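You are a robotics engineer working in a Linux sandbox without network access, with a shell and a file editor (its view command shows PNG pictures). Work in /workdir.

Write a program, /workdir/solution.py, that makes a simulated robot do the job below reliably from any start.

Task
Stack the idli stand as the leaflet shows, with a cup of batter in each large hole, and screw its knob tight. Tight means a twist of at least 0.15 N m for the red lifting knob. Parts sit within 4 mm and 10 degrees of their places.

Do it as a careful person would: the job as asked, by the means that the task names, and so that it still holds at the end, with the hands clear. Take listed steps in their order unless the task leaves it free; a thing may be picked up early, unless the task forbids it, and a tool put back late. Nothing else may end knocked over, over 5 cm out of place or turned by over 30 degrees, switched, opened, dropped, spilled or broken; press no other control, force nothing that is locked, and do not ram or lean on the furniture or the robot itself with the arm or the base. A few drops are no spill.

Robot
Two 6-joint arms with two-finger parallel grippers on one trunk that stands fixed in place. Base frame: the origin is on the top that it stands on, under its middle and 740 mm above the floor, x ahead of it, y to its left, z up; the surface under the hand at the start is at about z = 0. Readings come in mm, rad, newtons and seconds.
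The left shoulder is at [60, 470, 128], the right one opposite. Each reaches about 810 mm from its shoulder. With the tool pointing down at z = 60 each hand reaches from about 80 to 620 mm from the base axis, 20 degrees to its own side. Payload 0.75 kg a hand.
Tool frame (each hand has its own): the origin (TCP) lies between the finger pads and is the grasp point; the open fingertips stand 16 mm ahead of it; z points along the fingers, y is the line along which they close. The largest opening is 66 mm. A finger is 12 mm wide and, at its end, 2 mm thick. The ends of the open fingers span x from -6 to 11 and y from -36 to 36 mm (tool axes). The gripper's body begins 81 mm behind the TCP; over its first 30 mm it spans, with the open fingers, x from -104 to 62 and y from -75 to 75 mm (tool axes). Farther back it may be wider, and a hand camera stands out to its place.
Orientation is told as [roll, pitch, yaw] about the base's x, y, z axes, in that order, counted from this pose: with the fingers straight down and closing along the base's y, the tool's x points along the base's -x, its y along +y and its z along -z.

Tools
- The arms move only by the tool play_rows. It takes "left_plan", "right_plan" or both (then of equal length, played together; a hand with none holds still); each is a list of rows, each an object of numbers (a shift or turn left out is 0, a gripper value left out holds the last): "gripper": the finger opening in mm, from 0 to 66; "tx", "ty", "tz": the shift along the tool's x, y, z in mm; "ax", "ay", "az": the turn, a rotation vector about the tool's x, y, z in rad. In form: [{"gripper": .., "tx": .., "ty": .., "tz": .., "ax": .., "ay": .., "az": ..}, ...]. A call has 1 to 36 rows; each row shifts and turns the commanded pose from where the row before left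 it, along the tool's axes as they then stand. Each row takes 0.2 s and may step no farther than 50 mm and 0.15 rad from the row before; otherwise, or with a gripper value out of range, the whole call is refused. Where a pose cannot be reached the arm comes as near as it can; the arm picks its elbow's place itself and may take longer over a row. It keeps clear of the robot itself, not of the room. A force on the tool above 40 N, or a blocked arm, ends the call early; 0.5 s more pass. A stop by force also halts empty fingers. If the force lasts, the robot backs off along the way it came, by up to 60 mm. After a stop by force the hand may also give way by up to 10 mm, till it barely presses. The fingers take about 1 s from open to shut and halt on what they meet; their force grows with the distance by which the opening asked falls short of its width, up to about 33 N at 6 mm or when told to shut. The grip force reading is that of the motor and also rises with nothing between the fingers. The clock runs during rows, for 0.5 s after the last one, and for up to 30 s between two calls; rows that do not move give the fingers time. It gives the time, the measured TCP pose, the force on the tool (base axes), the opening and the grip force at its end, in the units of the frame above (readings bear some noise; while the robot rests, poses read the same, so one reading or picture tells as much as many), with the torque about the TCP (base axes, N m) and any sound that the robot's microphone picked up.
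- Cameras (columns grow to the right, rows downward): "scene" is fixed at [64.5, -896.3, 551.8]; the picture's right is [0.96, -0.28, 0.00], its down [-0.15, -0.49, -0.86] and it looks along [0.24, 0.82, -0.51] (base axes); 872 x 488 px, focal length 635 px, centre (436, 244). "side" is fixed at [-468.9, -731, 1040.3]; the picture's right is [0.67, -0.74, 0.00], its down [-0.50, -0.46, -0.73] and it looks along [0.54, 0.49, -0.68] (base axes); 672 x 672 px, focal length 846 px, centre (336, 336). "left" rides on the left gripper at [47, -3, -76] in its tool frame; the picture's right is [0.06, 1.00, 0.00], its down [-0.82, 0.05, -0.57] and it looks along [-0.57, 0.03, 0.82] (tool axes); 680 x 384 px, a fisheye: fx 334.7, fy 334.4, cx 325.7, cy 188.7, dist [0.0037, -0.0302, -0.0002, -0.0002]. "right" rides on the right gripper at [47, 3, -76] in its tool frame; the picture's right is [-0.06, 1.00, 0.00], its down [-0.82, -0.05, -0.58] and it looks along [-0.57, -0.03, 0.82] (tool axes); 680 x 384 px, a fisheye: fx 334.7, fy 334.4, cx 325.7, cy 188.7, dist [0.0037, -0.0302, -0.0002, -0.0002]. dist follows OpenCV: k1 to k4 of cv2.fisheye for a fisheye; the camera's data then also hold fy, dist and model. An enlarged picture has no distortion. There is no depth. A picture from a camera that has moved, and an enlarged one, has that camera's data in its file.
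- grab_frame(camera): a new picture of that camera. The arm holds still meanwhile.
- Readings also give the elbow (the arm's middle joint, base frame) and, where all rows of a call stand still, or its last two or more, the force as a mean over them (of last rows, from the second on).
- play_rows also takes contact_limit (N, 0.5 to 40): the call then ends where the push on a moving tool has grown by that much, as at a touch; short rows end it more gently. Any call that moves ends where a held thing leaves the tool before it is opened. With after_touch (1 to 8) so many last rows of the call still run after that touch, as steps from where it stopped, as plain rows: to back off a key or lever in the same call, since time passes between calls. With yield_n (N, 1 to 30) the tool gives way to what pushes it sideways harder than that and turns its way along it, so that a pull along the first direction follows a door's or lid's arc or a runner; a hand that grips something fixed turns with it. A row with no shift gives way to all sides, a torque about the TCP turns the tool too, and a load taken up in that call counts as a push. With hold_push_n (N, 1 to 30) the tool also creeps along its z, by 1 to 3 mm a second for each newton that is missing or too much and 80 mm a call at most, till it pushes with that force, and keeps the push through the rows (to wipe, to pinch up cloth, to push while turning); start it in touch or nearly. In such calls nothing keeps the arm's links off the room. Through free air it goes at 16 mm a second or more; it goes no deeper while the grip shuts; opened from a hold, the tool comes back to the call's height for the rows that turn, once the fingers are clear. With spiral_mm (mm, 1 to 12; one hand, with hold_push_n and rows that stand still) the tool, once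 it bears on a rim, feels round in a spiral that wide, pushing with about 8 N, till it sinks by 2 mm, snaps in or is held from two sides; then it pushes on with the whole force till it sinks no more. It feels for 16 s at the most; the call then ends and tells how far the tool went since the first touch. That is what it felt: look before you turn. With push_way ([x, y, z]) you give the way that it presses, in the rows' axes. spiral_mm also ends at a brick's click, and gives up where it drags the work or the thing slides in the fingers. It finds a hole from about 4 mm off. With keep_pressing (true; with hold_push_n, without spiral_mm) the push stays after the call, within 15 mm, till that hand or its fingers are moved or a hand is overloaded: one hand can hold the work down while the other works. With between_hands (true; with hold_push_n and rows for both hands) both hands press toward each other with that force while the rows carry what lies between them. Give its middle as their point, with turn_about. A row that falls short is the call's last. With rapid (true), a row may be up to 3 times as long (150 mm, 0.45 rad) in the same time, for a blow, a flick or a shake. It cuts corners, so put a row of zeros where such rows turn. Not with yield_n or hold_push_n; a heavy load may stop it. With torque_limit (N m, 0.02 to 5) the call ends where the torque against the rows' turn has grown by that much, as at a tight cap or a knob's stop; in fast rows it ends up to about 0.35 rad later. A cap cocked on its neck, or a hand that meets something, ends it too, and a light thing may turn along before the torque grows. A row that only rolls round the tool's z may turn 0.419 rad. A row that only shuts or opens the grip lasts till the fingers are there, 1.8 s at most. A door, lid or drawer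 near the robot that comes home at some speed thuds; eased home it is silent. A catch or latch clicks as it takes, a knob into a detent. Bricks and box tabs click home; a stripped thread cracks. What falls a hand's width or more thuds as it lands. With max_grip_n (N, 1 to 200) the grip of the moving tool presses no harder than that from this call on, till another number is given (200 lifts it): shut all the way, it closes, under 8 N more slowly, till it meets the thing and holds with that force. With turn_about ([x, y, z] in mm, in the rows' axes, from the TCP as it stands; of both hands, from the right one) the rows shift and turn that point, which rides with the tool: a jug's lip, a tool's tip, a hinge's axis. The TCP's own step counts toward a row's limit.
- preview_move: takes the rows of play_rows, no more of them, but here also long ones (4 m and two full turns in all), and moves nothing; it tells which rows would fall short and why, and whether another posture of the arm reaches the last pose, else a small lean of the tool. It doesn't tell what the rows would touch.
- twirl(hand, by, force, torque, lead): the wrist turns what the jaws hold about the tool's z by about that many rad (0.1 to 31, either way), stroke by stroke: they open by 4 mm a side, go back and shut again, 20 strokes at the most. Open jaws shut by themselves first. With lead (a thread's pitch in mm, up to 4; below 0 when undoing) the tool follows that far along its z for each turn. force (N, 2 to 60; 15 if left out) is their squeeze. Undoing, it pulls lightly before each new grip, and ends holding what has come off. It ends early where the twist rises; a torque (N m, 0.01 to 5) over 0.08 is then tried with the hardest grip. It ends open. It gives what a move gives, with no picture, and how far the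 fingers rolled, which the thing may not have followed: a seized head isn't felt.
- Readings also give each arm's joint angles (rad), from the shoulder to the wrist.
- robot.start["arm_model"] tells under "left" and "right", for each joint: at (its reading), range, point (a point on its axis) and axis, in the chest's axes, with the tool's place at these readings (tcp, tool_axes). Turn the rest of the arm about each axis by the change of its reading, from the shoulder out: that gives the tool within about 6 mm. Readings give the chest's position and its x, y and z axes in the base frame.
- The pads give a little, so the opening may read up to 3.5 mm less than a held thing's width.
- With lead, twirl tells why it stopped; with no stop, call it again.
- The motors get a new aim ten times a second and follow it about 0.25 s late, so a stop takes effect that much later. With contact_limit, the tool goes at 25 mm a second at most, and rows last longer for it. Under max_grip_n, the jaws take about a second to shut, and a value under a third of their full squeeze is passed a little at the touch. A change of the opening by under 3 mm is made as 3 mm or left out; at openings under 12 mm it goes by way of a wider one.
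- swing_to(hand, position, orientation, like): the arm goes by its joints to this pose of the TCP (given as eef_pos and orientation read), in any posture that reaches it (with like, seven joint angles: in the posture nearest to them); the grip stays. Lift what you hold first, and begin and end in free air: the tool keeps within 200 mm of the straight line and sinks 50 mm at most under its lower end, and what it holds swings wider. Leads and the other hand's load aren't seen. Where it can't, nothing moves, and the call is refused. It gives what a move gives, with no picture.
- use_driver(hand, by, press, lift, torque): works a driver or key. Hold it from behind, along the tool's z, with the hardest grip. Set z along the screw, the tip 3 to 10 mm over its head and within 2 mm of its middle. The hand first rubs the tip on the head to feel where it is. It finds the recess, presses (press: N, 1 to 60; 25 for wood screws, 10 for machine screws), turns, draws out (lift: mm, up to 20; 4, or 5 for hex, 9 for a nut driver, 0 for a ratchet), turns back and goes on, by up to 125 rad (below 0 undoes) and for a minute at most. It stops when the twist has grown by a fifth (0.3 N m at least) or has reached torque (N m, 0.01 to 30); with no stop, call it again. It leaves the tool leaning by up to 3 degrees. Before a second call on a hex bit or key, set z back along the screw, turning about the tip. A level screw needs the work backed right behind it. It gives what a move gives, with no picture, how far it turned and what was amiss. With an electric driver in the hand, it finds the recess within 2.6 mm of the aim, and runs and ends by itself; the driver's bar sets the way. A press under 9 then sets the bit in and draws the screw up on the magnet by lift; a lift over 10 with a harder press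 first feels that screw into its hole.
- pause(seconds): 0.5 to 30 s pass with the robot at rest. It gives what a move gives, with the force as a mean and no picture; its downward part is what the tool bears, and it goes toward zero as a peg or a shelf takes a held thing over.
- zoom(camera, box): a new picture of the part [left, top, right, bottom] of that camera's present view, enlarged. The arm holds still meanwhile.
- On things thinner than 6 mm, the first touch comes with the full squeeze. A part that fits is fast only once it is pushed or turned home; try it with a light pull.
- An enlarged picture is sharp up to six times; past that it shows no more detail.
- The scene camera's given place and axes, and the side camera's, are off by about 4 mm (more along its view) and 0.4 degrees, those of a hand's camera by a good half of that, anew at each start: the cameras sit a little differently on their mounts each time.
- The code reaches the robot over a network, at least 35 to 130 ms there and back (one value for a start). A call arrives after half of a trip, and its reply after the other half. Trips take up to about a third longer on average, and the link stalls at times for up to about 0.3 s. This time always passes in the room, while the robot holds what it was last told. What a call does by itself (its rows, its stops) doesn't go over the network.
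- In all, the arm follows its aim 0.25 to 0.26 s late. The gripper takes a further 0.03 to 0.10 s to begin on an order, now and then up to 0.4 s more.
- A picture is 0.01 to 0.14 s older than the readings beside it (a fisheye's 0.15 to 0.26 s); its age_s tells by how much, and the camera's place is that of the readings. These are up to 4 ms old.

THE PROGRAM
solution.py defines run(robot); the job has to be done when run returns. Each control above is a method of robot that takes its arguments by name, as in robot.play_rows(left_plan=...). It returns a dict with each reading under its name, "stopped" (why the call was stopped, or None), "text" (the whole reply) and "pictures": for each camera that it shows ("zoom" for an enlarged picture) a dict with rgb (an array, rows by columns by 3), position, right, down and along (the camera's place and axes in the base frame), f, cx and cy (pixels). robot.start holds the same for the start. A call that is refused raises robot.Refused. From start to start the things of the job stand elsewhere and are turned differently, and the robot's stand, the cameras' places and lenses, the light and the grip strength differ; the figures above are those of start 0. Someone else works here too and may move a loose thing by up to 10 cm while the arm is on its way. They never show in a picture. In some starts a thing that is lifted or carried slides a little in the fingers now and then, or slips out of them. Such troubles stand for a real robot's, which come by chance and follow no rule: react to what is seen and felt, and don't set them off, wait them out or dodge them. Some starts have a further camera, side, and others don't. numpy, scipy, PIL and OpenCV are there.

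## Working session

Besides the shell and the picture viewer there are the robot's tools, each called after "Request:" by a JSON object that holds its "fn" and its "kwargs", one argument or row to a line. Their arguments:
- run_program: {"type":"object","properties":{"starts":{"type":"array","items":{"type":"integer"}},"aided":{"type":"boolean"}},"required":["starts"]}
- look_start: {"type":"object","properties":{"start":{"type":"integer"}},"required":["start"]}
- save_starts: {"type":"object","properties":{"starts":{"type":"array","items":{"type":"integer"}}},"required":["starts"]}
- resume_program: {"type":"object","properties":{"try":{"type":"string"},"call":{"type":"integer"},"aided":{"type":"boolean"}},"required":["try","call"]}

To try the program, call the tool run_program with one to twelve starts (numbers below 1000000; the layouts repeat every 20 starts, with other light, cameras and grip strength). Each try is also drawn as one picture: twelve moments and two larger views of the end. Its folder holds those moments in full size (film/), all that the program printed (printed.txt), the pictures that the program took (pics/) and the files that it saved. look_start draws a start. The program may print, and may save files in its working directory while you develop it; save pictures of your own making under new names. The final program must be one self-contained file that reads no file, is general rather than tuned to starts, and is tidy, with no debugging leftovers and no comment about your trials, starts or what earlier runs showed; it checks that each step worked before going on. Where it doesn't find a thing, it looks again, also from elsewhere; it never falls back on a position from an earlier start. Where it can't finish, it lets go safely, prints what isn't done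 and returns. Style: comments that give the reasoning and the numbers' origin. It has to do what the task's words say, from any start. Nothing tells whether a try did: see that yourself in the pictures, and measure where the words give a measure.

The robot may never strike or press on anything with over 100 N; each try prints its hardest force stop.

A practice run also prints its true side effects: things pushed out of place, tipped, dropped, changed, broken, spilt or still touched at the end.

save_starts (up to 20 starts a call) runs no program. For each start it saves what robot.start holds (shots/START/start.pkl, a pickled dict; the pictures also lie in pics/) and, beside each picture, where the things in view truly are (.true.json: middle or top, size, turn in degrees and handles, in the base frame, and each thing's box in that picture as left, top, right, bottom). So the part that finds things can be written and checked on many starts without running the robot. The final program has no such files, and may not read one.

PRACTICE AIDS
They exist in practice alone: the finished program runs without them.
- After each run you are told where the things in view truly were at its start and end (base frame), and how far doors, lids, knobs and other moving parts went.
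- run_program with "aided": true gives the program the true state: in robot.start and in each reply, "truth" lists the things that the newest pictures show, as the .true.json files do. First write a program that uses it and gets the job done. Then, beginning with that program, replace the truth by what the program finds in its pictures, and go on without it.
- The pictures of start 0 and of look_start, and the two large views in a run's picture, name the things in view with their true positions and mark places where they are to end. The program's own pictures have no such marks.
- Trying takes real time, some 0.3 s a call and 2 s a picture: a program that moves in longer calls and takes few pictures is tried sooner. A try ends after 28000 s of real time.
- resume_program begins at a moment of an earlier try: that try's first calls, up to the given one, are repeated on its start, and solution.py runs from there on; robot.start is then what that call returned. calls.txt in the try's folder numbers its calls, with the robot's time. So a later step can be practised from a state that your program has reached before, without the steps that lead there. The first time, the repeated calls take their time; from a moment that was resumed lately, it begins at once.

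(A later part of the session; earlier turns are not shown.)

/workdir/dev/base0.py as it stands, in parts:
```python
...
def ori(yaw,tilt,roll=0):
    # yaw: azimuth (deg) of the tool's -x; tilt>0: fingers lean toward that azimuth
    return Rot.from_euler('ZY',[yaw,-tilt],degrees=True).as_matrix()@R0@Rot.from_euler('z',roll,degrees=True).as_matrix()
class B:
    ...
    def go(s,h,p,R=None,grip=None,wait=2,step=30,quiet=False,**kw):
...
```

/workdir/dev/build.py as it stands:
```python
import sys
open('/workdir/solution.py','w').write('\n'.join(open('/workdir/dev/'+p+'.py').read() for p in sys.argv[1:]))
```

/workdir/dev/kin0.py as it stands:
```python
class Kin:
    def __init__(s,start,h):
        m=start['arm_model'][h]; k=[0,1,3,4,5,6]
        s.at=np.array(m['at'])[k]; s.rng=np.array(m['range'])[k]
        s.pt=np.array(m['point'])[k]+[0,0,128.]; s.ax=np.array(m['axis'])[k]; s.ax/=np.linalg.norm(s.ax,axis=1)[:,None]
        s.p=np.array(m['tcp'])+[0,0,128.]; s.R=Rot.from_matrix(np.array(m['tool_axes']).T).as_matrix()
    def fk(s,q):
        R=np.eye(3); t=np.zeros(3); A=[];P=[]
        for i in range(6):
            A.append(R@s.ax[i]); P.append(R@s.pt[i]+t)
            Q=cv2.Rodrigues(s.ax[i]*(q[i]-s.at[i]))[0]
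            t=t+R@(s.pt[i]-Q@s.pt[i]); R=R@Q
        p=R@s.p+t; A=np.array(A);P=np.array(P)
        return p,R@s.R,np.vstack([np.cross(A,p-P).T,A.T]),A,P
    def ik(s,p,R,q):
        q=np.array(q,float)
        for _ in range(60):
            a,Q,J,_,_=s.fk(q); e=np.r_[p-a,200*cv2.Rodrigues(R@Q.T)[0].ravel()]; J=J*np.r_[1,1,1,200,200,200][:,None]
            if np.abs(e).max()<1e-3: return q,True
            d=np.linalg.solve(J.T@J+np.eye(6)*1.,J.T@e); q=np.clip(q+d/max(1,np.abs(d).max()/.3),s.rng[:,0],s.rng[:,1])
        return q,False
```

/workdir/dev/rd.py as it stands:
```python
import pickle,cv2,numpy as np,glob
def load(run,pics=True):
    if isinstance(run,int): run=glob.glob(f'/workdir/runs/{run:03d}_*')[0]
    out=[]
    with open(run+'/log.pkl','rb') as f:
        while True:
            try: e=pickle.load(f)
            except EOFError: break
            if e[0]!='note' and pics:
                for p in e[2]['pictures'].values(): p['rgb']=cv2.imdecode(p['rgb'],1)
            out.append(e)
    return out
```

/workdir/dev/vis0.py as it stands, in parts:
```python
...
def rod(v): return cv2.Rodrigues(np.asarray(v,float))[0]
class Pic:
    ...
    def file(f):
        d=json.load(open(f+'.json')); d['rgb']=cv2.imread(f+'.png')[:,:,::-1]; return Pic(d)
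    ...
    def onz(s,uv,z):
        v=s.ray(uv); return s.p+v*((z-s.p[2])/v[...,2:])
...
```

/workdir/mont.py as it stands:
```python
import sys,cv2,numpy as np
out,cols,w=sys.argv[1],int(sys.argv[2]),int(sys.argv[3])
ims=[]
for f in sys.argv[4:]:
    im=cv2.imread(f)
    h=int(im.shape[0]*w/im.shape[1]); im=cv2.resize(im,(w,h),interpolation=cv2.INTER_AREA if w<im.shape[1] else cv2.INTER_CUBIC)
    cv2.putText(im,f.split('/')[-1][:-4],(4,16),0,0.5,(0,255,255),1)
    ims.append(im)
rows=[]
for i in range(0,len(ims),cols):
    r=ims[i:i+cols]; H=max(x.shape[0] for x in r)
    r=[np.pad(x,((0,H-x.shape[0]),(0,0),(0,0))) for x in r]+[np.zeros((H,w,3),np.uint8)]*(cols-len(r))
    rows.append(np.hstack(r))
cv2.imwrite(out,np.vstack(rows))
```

```bash
cd /workdir/dev; cat > err2.py <<'E'
from vis0 import *
import pickle
exec(open('kin0.py').read())
R0=np.diag([-1.,1,-1])
res=pickle.load(open('err1.pkl','rb'))
np.set_printoptions(suppress=True,linewidth=200,precision=2)
def grav(K,q):
    p,R,J,A,P=K.fk(q); 
    com=[(1,(P[1]+P[2])/2,.8),(2,(P[2]+P[3])/2,.32),(3,(P[3]+P[4])/2,.41),(4,(P[4]+P[5])/2,.11),(5,p+R@[-10,0,-100],.55)]
    return np.array([sum(m*9.81e-3*np.cross(c-P[j],[0,0,-1])@A[j] for i,c,m in com if i>=j) for j in range(6)])
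for st,(out,am) in res.items():
  for h in('right','left'):
    K=Kin({'arm_model':am},h); D=[o for o in out if o['h']==h and o['fr']>.55]
    for o in D:
        o['Rt']=Rot.from_euler('xyz',o['o']).as_matrix()@R0; o['pt']=np.array(o['p'])
        o['qq'],_=K.ik(o['pt'],o['Rt'],o['q']); o['g']=grav(K,o['qq']); o['J']=K.fk(o['qq'])[2]
    print(st,h,len(D),'ik-q',np.abs([o['qq']-o['q'] for o in D]).max().round(4))
    def lin(o,kind):
        # columns: effect on (tcp-ish position, rotation)
        J=o['J']; R=o['Rt']; pt=o['pt']; C=[]; pr=[]
        def add(c,s): C.append(c); pr.append(s)
        for j in range(6): add(J[:,j],.05)
        for k in range(3): add(np.r_[R[:,k],0,0,0],2.5)
        for k in range(3): add(np.r_[np.cross(R[:,k],pt-o['camp']),R[:,k]],.005)
        if 'g' in kind:
            for j in range(1,6): add(J[:,j]*o['g'][j],.03)
        if 'b' in kind:
            for k in range(3): add(np.r_[np.eye(3)[k],0,0,0],5)
            for k in range(3): e=np.eye(3)[k]; add(np.r_[np.cross(e,pt-K.pt[0]),e],.01)
        if 's' in kind:
            for j in range(6): add(J[:,j]*np.sign(o['q'][j]-o['prevq'][j]),.01)
        if 'l' in kind:
            for j in range(6): add(J[:,j]*(o['q'][j]-K.at[j]),.02)
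        if 't' in kind:
            for j in range(1,6): add(J[:,j]*np.sign(o['g'][j]),.02)
        return np.array(C).T,np.array(pr)
    for kind in ('','g','gb','gs','gl','gt','gbsl'):
        Y=np.array([np.r_[o['x'][3:]+np.cross(o['x'][:3],o['pt']-o['camp']),o['x'][:3]] for o in D])
        # compare at a point 120 mm ahead of the tool, where the measurement is best
        A=[];y=[]
        for o,yy in zip(D,Y):
            C,pr=lin(o,kind); d=o['Rt']@[-20,0,100]; S=np.eye(6); S[:3,3:]=np.array([np.cross(e,d) for e in np.eye(3)]).T
            Wt=np.diag([1/.6]*3+[1/.003]*3); A.append(Wt@S@C); y.append(Wt@S@yy)
        A=np.vstack(A);y=np.concatenate(y); w=np.ones(len(y))
        for _ in range(4):
            x=np.linalg.solve(A.T@(A*w[:,None])+np.diag(1/pr**2),A.T@(y*w)); r=(A@x-y); w=1/(1+(r/3)**2)
        r=r.reshape(-1,6)*([.6]*3+[.003*57.3]*3)
        print('  %5s'%kind,'res',np.median(np.abs(r),0)*1.48,'off',np.degrees(x[:6]),'cam',x[6:9],('rest',np.degrees(x[12:])) if kind in('g','gs','gt') else '')
E
python3 err2.py
```

```text
0 right 22 ik-q 0.0046
        res [1.46 1.22 1.93 0.29 0.28 0.11] off [ 0.41 -0.37  0.91  0.68 -2.59  2.92] cam [ 2.51  1.49 -4.71] 
      g res [1.04 0.94 1.13 0.35 0.38 0.08] off [ 0.43 -0.76  0.04  0.68 -2.34  2.94] cam [ 2.26  1.34 -4.09] ('rest', array([ 0.08,  0.26,  1.21, -0.76, -0.58]))
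     gb res [0.29 0.23 0.67 0.17 0.18 0.1 ] off [-0.24  0.15  0.09  0.55 -2.2   2.24] cam [1.75 0.33 0.82] 
     gs res [1.1  0.7  1.11 0.37 0.37 0.08] off [ 0.4  -0.77 -0.04  0.69 -2.31  2.94] cam [ 2.35  1.25 -3.98] ('rest', array([ 0.08,  0.27,  1.34, -0.74, -0.55,  0.06,  0.03,  0.01,  0.03,  0.03, -0.01]))
     gl res [0.88 0.82 1.12 0.39 0.38 0.06] off [ 0.48 -1.    1.82  0.68 -1.62  2.92] cam [ 2.27  1.27 -3.72] 
     gt res [1.07 0.92 1.01 0.39 0.34 0.07] off [ 0.43 -0.68  0.13  0.68 -2.43  2.91] cam [ 2.31  1.37 -4.16] ('rest', array([ 0.08,  0.23,  1.35, -0.89, -0.  , -0.08,  0.02, -0.02,  0.09, -0.05]))
   gbsl res [0.42 0.21 0.55 0.2  0.13 0.08] off [-0.31 -0.06 -0.06  0.55 -2.12  2.2 ] cam [1.79 0.35 0.59] 
0 left 13 ik-q 0.0032
        res [0.6  0.47 0.89 0.33 0.32 0.14] off [-0.29  0.22 -0.23  0.15  0.17 -0.5 ] cam [ 2.15  1.38 -1.51] 
      g res [0.71 0.57 0.54 0.36 0.36 0.15] off [-0.18  0.35 -1.72  0.03  0.01 -0.38] cam [ 2.13  1.64 -2.29] ('rest', array([-0.03,  0.5 , -0.52, -0.66, -0.45]))
     gb res [0.79 0.63 0.55 0.24 0.39 0.16] off [-0.12  0.81 -1.22  0.08  0.13 -0.32] cam [ 1.9   1.97 -3.93] 
     gs res [0.39 0.61 0.42 0.36 0.38 0.08] off [-0.17  0.4  -1.7   0.02 -0.   -0.32] cam [ 2.13  1.67 -2.44] ('rest', array([-0.04,  0.5 , -0.53, -0.58, -0.12,  0.02,  0.01,  0.01, -0.  ,  0.07, -0.08]))
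     gl res [0.76 0.52 0.4  0.34 0.35 0.17] off [-0.16  0.89 -1.81  0.02  0.11 -0.4 ] cam [ 2.03  1.62 -1.99] 
     gt res [0.74 0.56 0.53 0.35 0.35 0.17] off [-0.18  0.29 -1.54  0.02  0.02 -0.37] cam [ 2.1   1.64 -2.23] ('rest', array([-0.03,  0.52, -0.58, -0.75, -0.26,  0.05, -0.25,  0.02,  0.02, -0.03]))
   gbsl res [0.47 0.63 0.47 0.27 0.4  0.11] off [-0.13  0.94 -0.77 -0.05  0.41 -0.44] cam [ 2.09  2.35 -4.32] 
1 right 22 ik-q 0.0095
        res [1.72 0.9  1.57 0.25 0.26 0.11] off [-0.98  0.36 -0.84  1.51  2.04 -4.82] cam [-1.01 -2.57  5.28] 
      g res [1.32 0.82 1.02 0.25 0.27 0.08] off [-0.97  0.79  0.14  1.45  1.8  -4.8 ] cam [-0.87 -2.42  4.59] ('rest', array([-0.1 , -0.28, -0.76,  0.3 , -0.31]))
     gb res [0.33 0.23 0.35 0.21 0.24 0.07] off [-0.42 -0.13  0.15  1.48  1.64 -4.3 ] cam [-0.16 -1.06  0.32] 
     gs res [1.3  0.78 0.92 0.26 0.23 0.1 ] off [-0.97  0.81 -0.21  1.48  1.83 -4.83] cam [-0.72 -2.46  4.6 ] ('rest', array([-0.1 , -0.18, -1.04, -0.18, -0.39, -0.01, -0.02, -0.03, -0.05, -0.09,  0.03]))
     gl res [0.97 0.54 0.82 0.26 0.24 0.1 ] off [-1.06  0.3  -0.84  1.45  1.24 -4.83] cam [-0.64 -2.37  4.36] 
     gt res [1.17 0.87 1.   0.26 0.26 0.08] off [-0.97  0.77  0.06  1.44  1.83 -4.8 ] cam [-0.85 -2.41  4.56] ('rest', array([-0.1 , -0.26, -0.72,  0.37, -0.29,  0.01,  0.01, -0.02, -0.06, -0.  ]))
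   gbsl res [0.33 0.22 0.33 0.21 0.24 0.07] off [-0.47 -0.43  0.53  1.45  1.58 -4.3 ] cam [-0.13 -1.04 -0.28] 
1 left 14 ik-q 0.0031
        res [0.86 0.44 0.69 0.43 0.42 0.2 ] off [ 0.94  0.19  0.15 -1.99 -0.85 -0.36] cam [-0.01  1.18 -1.99] 
      g res [0.66 0.54 0.75 0.37 0.35 0.16] off [ 1.09  0.21 -2.22 -2.14 -1.   -0.2 ] cam [-0.1   1.33 -2.82] ('rest', array([-0.01,  0.78, -0.56, -0.96, -0.28]))
     gb res [0.6  0.47 1.1  0.14 0.26 0.17] off [ 0.5   0.53 -0.73 -1.88 -0.76 -0.76] cam [ 0.21  2.04 -3.27] 
     gs res [0.79 0.49 0.65 0.34 0.35 0.14] off [ 1.12  0.24 -2.17 -2.15 -1.01 -0.18] cam [-0.1   1.37 -2.9 ] ('rest', array([-0.02,  0.77, -0.57, -0.86, -0.24, -0.01,  0.03,  0.01, -0.  ,  0.04,  0.01]))
     gl res [0.71 0.38 0.78 0.29 0.33 0.09] off [ 1.02  0.17 -1.34 -2.17 -1.16 -0.18] cam [-0.15  1.34 -4.27] 
     gt res [0.75 0.6  0.76 0.36 0.32 0.17] off [ 1.1   0.16 -1.81 -2.13 -1.   -0.2 ] cam [-0.05  1.38 -2.75] ('rest', array([-0.  ,  0.74, -0.35, -0.45,  0.24,  0.03, -0.29, -0.03, -0.07, -0.06]))
   gbsl res [0.72 0.37 0.63 0.14 0.26 0.25] off [ 0.44  0.92 -0.39 -1.8  -0.76 -0.87] cam [ 0.16  2.06 -3.64] 
2 right 22 ik-q 0.003
        res [1.36 1.48 1.5  0.27 0.29 0.21] off [ 2.15 -0.06  0.82 -3.81 -3.33  0.79] cam [-0.83  1.8  -4.67] 
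      g res [1.36 1.48 0.52 0.33 0.3  0.21] off [ 2.21 -0.76 -0.35 -3.82 -3.11  0.87] cam [-0.83  1.12 -3.61] ('rest', array([ 0.13,  0.36,  1.19, -0.53, -0.99]))
     gb res [0.3  0.39 0.34 0.07 0.16 0.16] off [ 0.97  0.13  0.5  -3.7  -2.98 -0.33] cam [-0.13 -1.22 -0.85] 
     gs res [1.61 1.54 0.55 0.31 0.33 0.24] off [ 2.28 -0.87  0.16 -3.87 -3.13  0.9 ] cam [-0.99  1.11 -3.54] ('rest', array([ 0.15,  0.22,  1.09, -0.22, -1.03, -0.06,  0.  ,  0.03, -0.04,  0.07,  0.  ]))
     gl res [1.38 1.2  0.6  0.35 0.2  0.25] off [ 2.13  0.56 -0.34 -3.83 -2.88  0.82] cam [-0.9   1.07 -4.61] 
     gt res [1.37 1.38 0.53 0.27 0.24 0.22] off [ 2.21 -0.87 -0.25 -3.79 -3.16  0.84] cam [-1.04  1.09 -3.74] ('rest', array([ 0.13,  0.35,  0.84, -0.35, -0.25,  0.13, -0.04,  0.12,  0.03, -0.08]))
   gbsl res [0.21 0.39 0.36 0.08 0.15 0.12] off [ 1.01  0.74  0.54 -3.65 -2.66 -0.41] cam [-0.16 -1.39 -0.38] 
2 left 13 ik-q 0.0057
        res [0.95 0.75 0.74 0.22 0.27 0.18] off [-1.44 -0.08  0.07  3.54  0.01 -0.09] cam [-1.97  2.64 -1.52] 
      g res [0.89 0.74 0.7  0.2  0.28 0.1 ] off [-1.38 -0.03 -0.42  3.47 -0.13 -0.04] cam [-2.    2.74 -2.2 ] ('rest', array([-0.01,  0.19, -0.73, -0.34, -0.71]))
     gb res [0.54 0.73 0.68 0.18 0.35 0.16] off [-0.99  0.28  0.66  3.73  0.05  0.28] cam [-2.6   2.86 -3.99] 
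     gs res [0.47 0.67 0.64 0.15 0.33 0.12] off [-1.42  0.02 -0.29  3.48 -0.14  0.01] cam [-2.13  2.86 -2.47] ('rest', array([-0.02,  0.16, -0.55, -0.22, -0.6 ,  0.07, -0.02, -0.  ,  0.03,  0.08, -0.05]))
     gl res [0.79 0.68 0.88 0.17 0.29 0.13] off [-1.34  0.87 -0.57  3.46 -0.09 -0.1 ] cam [-2.07  2.69 -1.7 ] 
     gt res [0.82 0.74 0.67 0.2  0.29 0.11] off [-1.38 -0.03 -0.41  3.47 -0.11 -0.04] cam [-1.99  2.73 -2.14] ('rest', array([-0.01,  0.2 , -0.61, -0.34, -0.4 , -0.  , -0.07, -0.01, -0.  , -0.05]))
   gbsl res [0.37 0.7  0.56 0.17 0.36 0.16] off [-1.19  0.76  0.15  3.83  0.05  0.29] cam [-2.78  2.92 -4.43] 
```

```bash
cd /workdir/dev
cat > fr1.py <<'E'
from vis0 import *
import rd
import matplotlib
E
python3 -c "import matplotlib" ; cat > fr1.py <<'E'
from vis0 import *
import rd,sys
exec(open('kin0.py').read())
R0=np.diag([-1.,1,-1])
np.set_printoptions(suppress=True,linewidth=200,precision=1)
def pose(r,h): return np.array(r[h+'_eef_pos'],float), Rot.from_euler('xyz',r[h+'_orientation']).as_matrix()@R0
def series(run,h):
    L=rd.load(run,False); K=Kin(L[0][2],h); p,R=pose(L[0][2],h); qc=K.at.copy(); out=[]; last=np.zeros(6); qm=K.at.copy()
    for name,kw,r in L[1:]:
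        if name!='play_rows' or h+'_plan' not in kw: continue
        for w in kw[h+'_plan']:
            p=p+R@[w.get(k,0) for k in('tx','ty','tz')]; R=R@rod([w.get(k,0) for k in('ax','ay','az')])
            q2,_=K.ik(p,R,qc); d=q2-qc; last=np.where(np.abs(d)>1e-5,np.clip(last+d,-.02,.02),last); qc=q2
        qm,_=K.ik(*pose(r,h),np.array(r[h+'_joint angles'])[[0,1,3,4,5,6]])
        out.append((qc,qm,last.copy(),len(kw[h+'_plan'])))
    return out
if __name__=='__main__':
    o=series('/workdir/runs/004_start0','right')
    for qc,qm,l,n in o[:28]: print((qc-o[0][0])*1e3,(qm-o[0][0])*1e3,(qm-qc)*1e3)
    for st in range(3):
      for h in('right','left'):
        o=series(f'/workdir/runs/005_start{st}',h); E=np.array([b-a for a,b,c,n in o])*1e3; Ld=np.array([c for a,b,c,n in o])
        print(st,h)
        for j in range(6): print('   j',j,'pos',np.percentile(E[Ld[:,j]>.019,j],[10,50,90]),'neg',np.percentile(E[Ld[:,j]<-.019,j],[10,50,90]))
E
python3 fr1.py
```

```text
[0. 0. 0. 0. 0. 0.] [-2.4 -3.5 11.1 10.9 -4.3  0.5] [-2.4 -3.5 11.1 10.9 -4.3  0.5]
[0. 0. 0. 0. 0. 0.] [-2.4 -3.9 11.9 10.9 -4.7  0.4] [-2.4 -3.9 11.9 10.9 -4.7  0.4]
[0. 0. 0. 0. 0. 0.] [-2.7 -4.1 12.4 10.9 -5.   0.1] [-2.7 -4.1 12.4 10.9 -5.   0.1]
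[-2.   2.7 -2.6 -0.  -0.  -2. ] [-5.8 -3.8 12.8 10.9 -5.6 -3. ] [-3.9 -6.5 15.4 10.9 -5.6 -1.1]
[-3.9  5.3 -5.3 -0.  -0.1 -3.9] [-6.  -3.6 12.2 10.9 -5.3 -3.2] [-2.1 -8.9 17.5 10.9 -5.2  0.7]
[-5.8  8.  -7.9 -0.  -0.1 -5.8] [-11.   -4.1  11.7  10.2  -8.6  -8.2] [ -5.2 -12.1  19.6  10.2  -8.5  -2.4]
[ -7.8  10.7 -10.6  -0.   -0.1  -7.8] [-11.   -3.7  10.6  10.2  -8.   -8.2] [ -3.2 -14.4  21.2  10.2  -7.8  -0.4]
[ -9.7  13.4 -13.2  -0.   -0.2  -9.7] [-14.   -1.7   9.4  10.2  -8.7 -11.2] [ -4.3 -15.1  22.6  10.2  -8.5  -1.5]
[ -7.8  10.7 -10.6  -0.   -0.1  -7.8] [-14.2  -1.5   8.8  10.2  -8.3 -11.4] [ -6.4 -12.2  19.3  10.2  -8.2  -3.6]
[-5.8  8.  -7.9 -0.  -0.1 -5.8] [-14.1  -1.    8.   10.2  -8.  -11.3] [-8.3 -9.  15.9 10.2 -7.9 -5.5]
[-3.9  5.3 -5.3 -0.  -0.1 -3.9] [-14.1  -1.    8.   10.2  -8.  -11.3] [-10.2  -6.4  13.3  10.2  -7.9  -7.4]
[-2.   2.7 -2.6 -0.  -0.  -2. ] [-14.4  -1.2   8.2  10.2  -8.  -11.6] [-12.4  -3.9  10.8  10.2  -8.   -9.6]
[-0.  0. -0.  0.  0. -0.] [-11.1  -1.8   8.8  10.2  -8.   -9.3] [-11.1  -1.8   8.8  10.2  -8.   -9.3]
[ 2.8  1.9 -1.9  0.  -0.   2.8] [-8.4 -1.6  7.9  8.6 -6.2 -5.5] [-11.1  -3.5   9.7   8.6  -6.2  -8.3]
[ 5.5  3.8 -3.7  0.  -0.1  5.5] [-6.2 -1.7  8.   8.6 -6.3 -3.3] [-11.7  -5.5  11.7   8.6  -6.2  -8.9]
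[ 8.3  5.7 -5.6  0.  -0.1  8.3] [-6.2 -1.7  7.7  8.6 -5.9 -3.3] [-14.4  -7.4  13.3   8.6  -5.8 -11.6]
[11.   7.6 -7.5  0.  -0.1 11. ] [-1.2 -2.3  8.3  8.6 -6.   1.7] [-12.2  -9.9  15.8   8.6  -5.8  -9.3]
[13.7  9.5 -9.4  0.  -0.1 13.7] [ 1.  -2.4  8.4 10.2 -7.1  2.8] [-12.7 -12.   17.8  10.2  -7.  -10.9]
[13.7  9.6 -6.1  0.  -3.5 13.7] [ 5.9 -2.7  8.1  9.3 -9.5  6.7] [ -7.9 -12.3  14.2   9.3  -6.   -7.1]
[13.7  9.7 -2.8  0.  -6.8 13.7] [  5.9  -2.3   7.9   9.8 -12.7   6.7] [ -7.8 -11.9  10.8   9.7  -5.9  -7. ]
[ 13.7   9.7   0.4   0.  -10.1  13.7] [  6.4  -2.4   7.7   9.6 -16.    8.2] [ -7.3 -12.1   7.3   9.6  -5.8  -5.6]
[ 13.7   9.8   3.7   0.  -13.5  13.7] [  6.   -1.8  10.1   9.6 -19.    7.7] [ -7.7 -11.6   6.5   9.6  -5.5  -6. ]
[ 13.7   9.9   6.9   0.  -16.8  13.7] [  7.   -1.8  14.2  10.1 -25.8   8.6] [ -6.7 -11.7   7.3  10.1  -9.   -5.1]
[ 13.7   9.8   3.7   0.  -13.5  13.7] [  8.   -1.5  14.5   8.4 -25.3   9.7] [ -5.7 -11.3  10.9   8.4 -11.8  -4. ]
[ 13.7   9.7   0.4   0.  -10.1  13.7] [  7.3  -1.6  14.3   8.1 -18.5   9. ] [ -6.5 -11.4  13.9   8.1  -8.4  -4.7]
[13.7  9.7 -2.8  0.  -6.8 13.7] [  7.7  -1.7  14.    7.7 -15.4   9.5] [ -6.  -11.4  16.9   7.7  -8.6  -4.2]
[13.7  9.6 -6.1  0.  -3.5 13.7] [  6.8  -1.6  13.9   8.6 -12.4   8.6] [ -7.  -11.2  20.    8.6  -8.9  -5.2]
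[13.7  9.5 -9.4  0.  -0.1 13.7] [ 6.4 -2.3 11.6  9.8 -7.7  8.2] [ -7.3 -11.8  21.    9.8  -7.6  -5.5]
0 right
   j 0 pos [-281.8   -4.6  694.2] neg [ -44.6  820.6 1046.5]
   j 1 pos [-765.7  118.8  351.5] neg [-277.5   -3.4  275.9]
   j 2 pos [-433.5    7.6   16. ] neg [-487.9   21.   580.3]
   j 3 pos [-171.9    0.9  129.1] neg [-419.1   26.7  588.6]
   j 4 pos [-184.3  -15.5  194.1] neg [-99.3 191.3 319.2]
   j 5 pos [-2111.3 -1124.3   -32.7] neg [-1980.6  -984.2   -19.5]
0 left
   j 0 pos [-10.5  -3.7   0.1] neg [-7.4 -2.4  3.5]
   j 1 pos [-12.   -9.8  -2.8] neg [-5.3 -0.3  4.8]
   j 2 pos [-5.  -1.3  0.4] neg [10.8 13.5 24.8]
   j 3 pos [-4.   9.9 15.9] neg [ 1.8  6.4 13.6]
   j 4 pos [-10.6  -3.1  -0.2] neg [-6.6 -1.8  5.5]
   j 5 pos [-24.  -14.2  -7.1] neg [-11.6  -3.6   2.6]
1 right
   j 0 pos [-18.1  -5.5  14.6] neg [-18.1   3.1   5.5]
   j 1 pos [-12.4  -8.1  -2.8] neg [-7.9 -2.6  6.6]
   j 2 pos [-4.5  2.6  8.2] neg [ 8.5 13.3 21.7]
   j 3 pos [-0.7  5.2 13.1] neg [-2.3  9.  22.8]
   j 4 pos [-14.8  -4.2   2.6] neg [-10.7  -4.1   4.7]
   j 5 pos [-16.3  -4.2  15.9] neg [-14.    6.4  26.8]
1 left
   j 0 pos [-19.7  -6.7  -3.4] neg [-10.   -7.7   3. ]
   j 1 pos [-10.7  -8.   -4.9] neg [-4.9 -3.1  9.1]
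   j 2 pos [-3.6 -1.   1.5] neg [ 6.3 12.1 15. ]
   j 3 pos [ 1.7  9.1 17.7] neg [ 8.7 14.5 28.4]
   j 4 pos [-8.3 -3.5  5. ] neg [-6.4 -2.8  6.1]
   j 5 pos [-30.9 -16.9  -8.8] neg [-11.9  -7.2   1.8]
2 right
   j 0 pos [-27.2 -11.2   2.7] neg [-20.4  -2.4  -0.7]
   j 1 pos [-17.9 -11.5  -8.3] neg [-21.   -5.2   1.3]
   j 2 pos [-5.6  3.8  7.9] neg [10.9 19.2 23. ]
   j 3 pos [ 6.7  8.3 17.3] neg [ 6.3 14.1 23.2]
   j 4 pos [-11.9  -4.2   4.4] neg [-4.   1.1  7.3]
   j 5 pos [-25.  -18.5  -6.2] neg [-23.2  -3.3   8.1]
2 left
   j 0 pos [-9.7 -3.9  0.5] neg [-2.7  3.8  8.9]
   j 1 pos [-16.1  -8.7  -4.4] neg [-3.7  1.8 11.4]
   j 2 pos [-3.7  0.8  6. ] neg [ 8.5 16.6 18.3]
   j 3 pos [-7.3  6.4 14. ] neg [ 5.1  6.8 22.7]
   j 4 pos [-9.9 -4.5  0.2] neg [-9.2 -4.9 -0.9]
   j 5 pos [-22.4 -13.8  -9.4] neg [-5.3 -0.1 14.5]Traceback (most recent call last):
  File "<string>", line 1, in <module>
    import matplotlib
ModuleNotFoundError: No module named 'matplotlib'
```

```bash
cd /workdir/dev; python3 - <<'E'
import rd,numpy as np
L=rd.load(4,False)
t0=0
for n,kw,r in L[2:30]:
    print(r['clock'],[round(kw['right_plan'][0].get(k,0),1) for k in('tx','ty','tz')],r['right_eef_pos'],r['right_orientation'],[int(round(x*1000)) for x in r['right_joint angles']],r['right_elbow'])
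print(L[5][2]['text'][-420:]); print([k for k in L[5][2]])
E
```

```text
5.1 [-2.0, -26.1, 5.2] [297.7, -299.8, 227.7] [0.007, 0.009, -0.003] [614, -218, 0, 1810, 10, 1553, 618] [53.7, -474.1, 434.2]
6.3 [0.0, 0.0, 0.0] [297.6, -299.9, 227.6] [0.007, 0.009, -0.003] [614, -218, 0, 1812, 12, 1553, 618] [53.7, -474.1, 434.2]
7.5 [0.0, 0.0, 0.0] [297.6, -300.0, 227.5] [0.007, 0.009, -0.003] [614, -218, 0, 1812, 12, 1553, 616] [53.7, -474.1, 434.2]
8.7 [-1.0, 0.0, 0.0] [298.2, -300.7, 227.3] [0.007, 0.009, -0.003] [611, -218, 0, 1812, 12, 1553, 613] [53.7, -474.1, 434.2]
9.9 [-1.0, 0.0, 0.0] [298.3, -300.7, 227.4] [0.007, 0.009, -0.003] [609, -220, 0, 1812, 12, 1553, 613] [53.7, -474.1, 434.2]
11.1 [-1.0, 0.0, 0.0] [299.8, -301.6, 227.7] [0.009, 0.005, -0.003] [606, -218, 0, 1812, 10, 1550, 607] [53.7, -474.1, 434.2]
12.3 [-1.0, 0.0, 0.0] [299.9, -301.5, 227.9] [0.009, 0.005, -0.003] [606, -218, 0, 1810, 10, 1550, 607] [53.7, -474.1, 434.2]
13.6 [-1.0, 0.0, 0.0] [300.9, -301.9, 227.7] [0.009, 0.005, -0.003] [602, -216, 0, 1808, 10, 1550, 604] [55.0, -472.8, 434.0]
14.8 [1.0, 0.0, 0.0] [301.0, -301.9, 227.8] [0.009, 0.005, -0.003] [602, -216, 0, 1808, 10, 1550, 604] [55.0, -472.8, 434.0]
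16.0 [1.0, 0.0, 0.0] [301.1, -301.8, 227.9] [0.009, 0.005, -0.003] [602, -216, 0, 1808, 10, 1550, 604] [55.0, -472.8, 434.0]
17.2 [1.0, 0.0, 0.0] [301.1, -301.8, 227.9] [0.009, 0.005, -0.003] [602, -216, 0, 1808, 10, 1550, 604] [55.1, -474.1, 433.9]
18.4 [1.0, 0.0, 0.0] [301.1, -301.9, 227.9] [0.009, 0.005, -0.003] [602, -216, 0, 1808, 10, 1550, 604] [55.1, -474.1, 433.9]
19.6 [1.0, 0.0, 0.0] [300.4, -301.2, 227.9] [0.009, 0.005, -0.002] [606, -216, 0, 1808, 10, 1550, 607] [55.1, -474.1, 433.9]
20.8 [0.0, 1.0, 0.0] [300.0, -300.9, 228.1] [0.007, 0.005, -0.003] [607, -216, 0, 1808, 10, 1552, 609] [55.1, -474.1, 433.9]
22.0 [0.0, 1.0, 0.0] [299.6, -300.4, 228.1] [0.007, 0.005, -0.003] [609, -216, 0, 1808, 10, 1552, 611] [55.1, -474.1, 433.9]
23.2 [0.0, 1.0, 0.0] [299.6, -300.4, 228.2] [0.007, 0.005, -0.003] [609, -216, 0, 1808, 10, 1552, 613] [55.1, -474.1, 433.9]
24.4 [0.0, 1.0, 0.0] [298.6, -299.3, 228.2] [0.007, 0.005, -0.003] [614, -218, 0, 1808, 10, 1552, 616] [55.1, -474.1, 433.9]
25.6 [0.0, 1.0, 0.0] [298.2, -298.4, 228.2] [0.009, 0.005, -0.002] [618, -218, 0, 1808, 10, 1552, 620] [55.1, -474.1, 433.9]
26.8 [0.0, 0.0, 1.0] [297.9, -297.1, 228.4] [0.01, 0.002, -0.001] [623, -216, 0, 1806, 10, 1548, 623] [55.1, -474.1, 433.9]
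28.0 [0.0, 0.0, 1.0] [298.4, -296.6, 228.3] [0.012, 0.0, -0.001] [623, -216, 0, 1806, 10, 1545, 623] [55.1, -474.1, 433.9]
29.2 [0.0, 0.0, 1.0] [298.9, -296.1, 228.4] [0.014, -0.003, -0.002] [623, -216, 0, 1808, 9, 1541, 623] [55.1, -474.1, 433.9]
30.6 [0.0, 0.0, 1.0] [299.1, -296.1, 227.5] [0.014, -0.003, -0.002] [623, -216, 0, 1810, 9, 1538, 623] [55.1, -474.1, 433.9]
31.8 [0.0, 0.0, 1.0] [299.3, -295.5, 226.3] [0.016, -0.005, -0.002] [623, -216, 0, 1813, 9, 1532, 623] [55.1, -474.1, 433.9]
33.0 [0.0, 0.0, -1.0] [299.2, -295.6, 226.1] [0.014, -0.005, -0.002] [623, -216, 0, 1813, 9, 1532, 623] [55.1, -474.1, 433.9]
34.2 [0.0, 0.0, -1.0] [298.3, -296.6, 226.2] [0.01, 0.0, -0.002] [623, -216, 0, 1813, 9, 1538, 623] [55.1, -474.1, 433.9]
35.5 [0.0, 0.0, -1.0] [297.8, -296.9, 226.3] [0.008, 0.002, -0.002] [623, -216, 0, 1813, 9, 1541, 623] [55.1, -474.1, 433.9]
36.7 [0.0, 0.0, -1.0] [297.4, -297.3, 226.3] [0.007, 0.005, -0.002] [623, -216, 0, 1813, 9, 1545, 623] [55.1, -474.1, 433.9]
37.9 [0.0, 0.0, -1.0] [296.9, -297.5, 227.2] [0.007, 0.007, -0.002] [623, -216, 0, 1810, 9, 1550, 623] [55.1, -474.1, 433.9]
ht_contact_force: [1.7, 2.1, -0.1]
right_mean force: [1.89, 2.25, 0.68]
right_moment: [-0.02, 0.03, -0.06]
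right_finger_gap: 66.0
right_grasp_force: 0.0
right_joint angles: [0.611, -0.218, 0.0, 1.812, 0.012, 1.553, 0.613]
right_elbow: [53.7, -474.1, 434.2]
right joints allow a turn about the tool's z of: [2.443, -3.665]
chest position: [-0.1, 0.1, 128.1]
chest axes: [[1.0, 0.0, 0.0], [0.0, 1.0, 0.0], [0.0, 0.0, 1.0]]
['stopped', 'text', 'clock', 'left_eef_pos', 'left_orientation', 'left_contact_force', 'left_mean force', 'left_moment', 'left_finger_gap', 'left_grasp_force', 'left_joint angles', 'left_elbow', 'right_eef_pos', 'right_orientation', 'right_contact_force', 'right_mean force', 'right_moment', 'right_finger_gap', 'right_grasp_force', 'right_joint angles', 'right_elbow', "right joints allow a turn about the tool's z of", 'chest position', 'chest axes', 'truth', 'pictures']
```

```bash
cd /workdir
cd dev; python3 - <<'E'
from vis0 import *
p=Pic.file('/workdir/runs/003_start0/pics/016_zoom'); s=p.rgb.shape[1]/560
for n,u,z in (('washer',(243,90),14),('wl',(216,86),14),('wr',(270,94),14),('knob',(333,178),22),('kl',(297,176),22),('kr',(369,182),22)): print(n,p.onz(np.array(u)*s,z).round(1))
E
cat > expC.py <<'E'
def run(robot):
    b=B(robot)
    b.go('left',[230,400,230],ori(0,0),quiet=True)
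    def shot(h,t,yaw,lean,dist,half):
        t=np.array(t,float); R=ori(yaw,lean); d=R@[-np.sin(.33),0,np.cos(.33)]
        p=t-d*dist-R@[47,0,-76]; c=b.cmd[h][0]
        z=max(c[2],p[2],200 if max(abs(c[1]),abs(p[1]))<150 or t[2]>100 else 90)
        b.go(h,[c[0],c[1],z],wait=0,quiet=True); b.go(h,[p[0],p[1],z],R,wait=0,quiet=True); r=b.go(h,p,R,wait=4,quiet=True)
        if 'reach' in r['text']: print('SHORT',t); b.cmd[h]=pose(r,h)
        robot.grab_frame(camera=h)
        robot.zoom(camera=h,box=[int(335-half),max(0,int(95-half)),int(335+half),max(0,int(95-half))+2*half])
    shot('right',[290,-400,21],20,-15,130,70)
    shot('right',[249,-264,31],45,-10,130,70)
    shot('right',[249,-264,20],45,40,150,70)
    shot('right',[446,-345,14],20,-10,130,70)
    shot('right',[446,-345,14],20,45,160,70)
    shot('right',[454,-425,15],10,45,160,70)
    shot('right',[454,-425,20],10,0,130,70)
    shot('right',[398,4,155],60,50,130,70)
    shot('right',[398,4,155],90,65,130,70)
    b.go('right',[250,-300,200],ori(0,0),quiet=True)
    shot('left',[240,195,25],-60,45,170,90)
    shot('left',[240,195,30],-60,0,150,90)
    shot('left',[398,4,15],-80,50,230,95)
E
python3 build.py base0 expC log
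```

```text
washer [ 462.  -363.3   14. ]
wl [ 450.8 -356.9   14. ]
wr [ 473.1 -369.7   14. ]
knob [ 464.1 -436.1   22. ]
kl [ 449.2 -430.4   22. ]
kr [ 478.2 -442.9   22. ]
```

Request:
{"fn": "run_program", "kwargs": {
  "starts": [0]
}}

```text
start 0: the program ran to its end; ended at 67 s after 62 calls; force stops 0; side effects: none; picture: runs/006_start0/film.png
truly, at the start (base frame, mm): idli stand base middle [398.0, 4.0, 82.0], turned -93.0 degrees; idli cup middle [244.0, 471.0, 19.0], turned -91.0 degrees; idli cup middle [243.0, 379.0, 19.0], turned -91.0 degrees; idli cup middle [241.0, 287.0, 19.0], turned -91.0 degrees; idli cup middle [240.0, 195.0, 19.0], turned -91.0 degrees; black spacer middle [248.0, -154.0, 18.0], turned -89.0 degrees; holed idli plate middle [422.0, -210.0, 13.0], turned -89.0 degrees; idli cup middle [349.0, 469.0, 19.0], turned -91.0 degrees; idli cup middle [348.0, 378.0, 19.0], turned -91.0 degrees; idli cup middle [346.0, 286.0, 19.0], turned -91.0 degrees; idli cup middle [345.0, 194.0, 19.0], turned -91.0 degrees; black spacer middle [249.0, -209.0, 18.0], turned -89.0 degrees; holed idli plate middle [290.0, -400.0, 13.0], turned -89.0 degrees; idli cup middle [454.0, 468.0, 19.0], turned -91.0 degrees; idli cup middle [453.0, 376.0, 19.0], turned -91.0 degrees; idli cup middle [451.0, 284.0, 19.0], turned -91.0 degrees
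truly, at the end (base frame, mm): idli stand base middle [398.0, 4.0, 82.0], turned -93.0 degrees; idli cup middle [244.0, 471.0, 19.0], turned -91.0 degrees; idli cup middle [243.0, 379.0, 19.0], turned -91.0 degrees; idli cup middle [241.0, 287.0, 19.0], turned -91.0 degrees; idli cup middle [240.0, 195.0, 19.0], turned -91.0 degrees; black spacer middle [248.0, -154.0, 18.0], turned -89.0 degrees; holed idli plate middle [422.0, -210.0, 13.0], turned -89.0 degrees; idli cup middle [349.0, 469.0, 19.0], turned -91.0 degrees; idli cup middle [348.0, 378.0, 19.0], turned -91.0 degrees; idli cup middle [346.0, 286.0, 19.0], turned -91.0 degrees; idli cup middle [345.0, 194.0, 19.0], turned -91.0 degrees; black spacer middle [249.0, -209.0, 18.0], turned -89.0 degrees; holed idli plate middle [290.0, -400.0, 13.0], turned -89.0 degrees; idli cup middle [454.0, 468.0, 19.0], turned -91.0 degrees; idli cup middle [453.0, 376.0, 19.0], turned -91.0 degrees; idli cup middle [451.0, 284.0, 19.0], turned -91.0 degrees
SHORT [ 446. -345.   14.]
SHORT [398.   4. 155.]
```

```bash
cd /workdir; python3 mont.py pics/m.png 4 490 runs/006_start0/pics/*zoom.png
```

```text
(no output)
```

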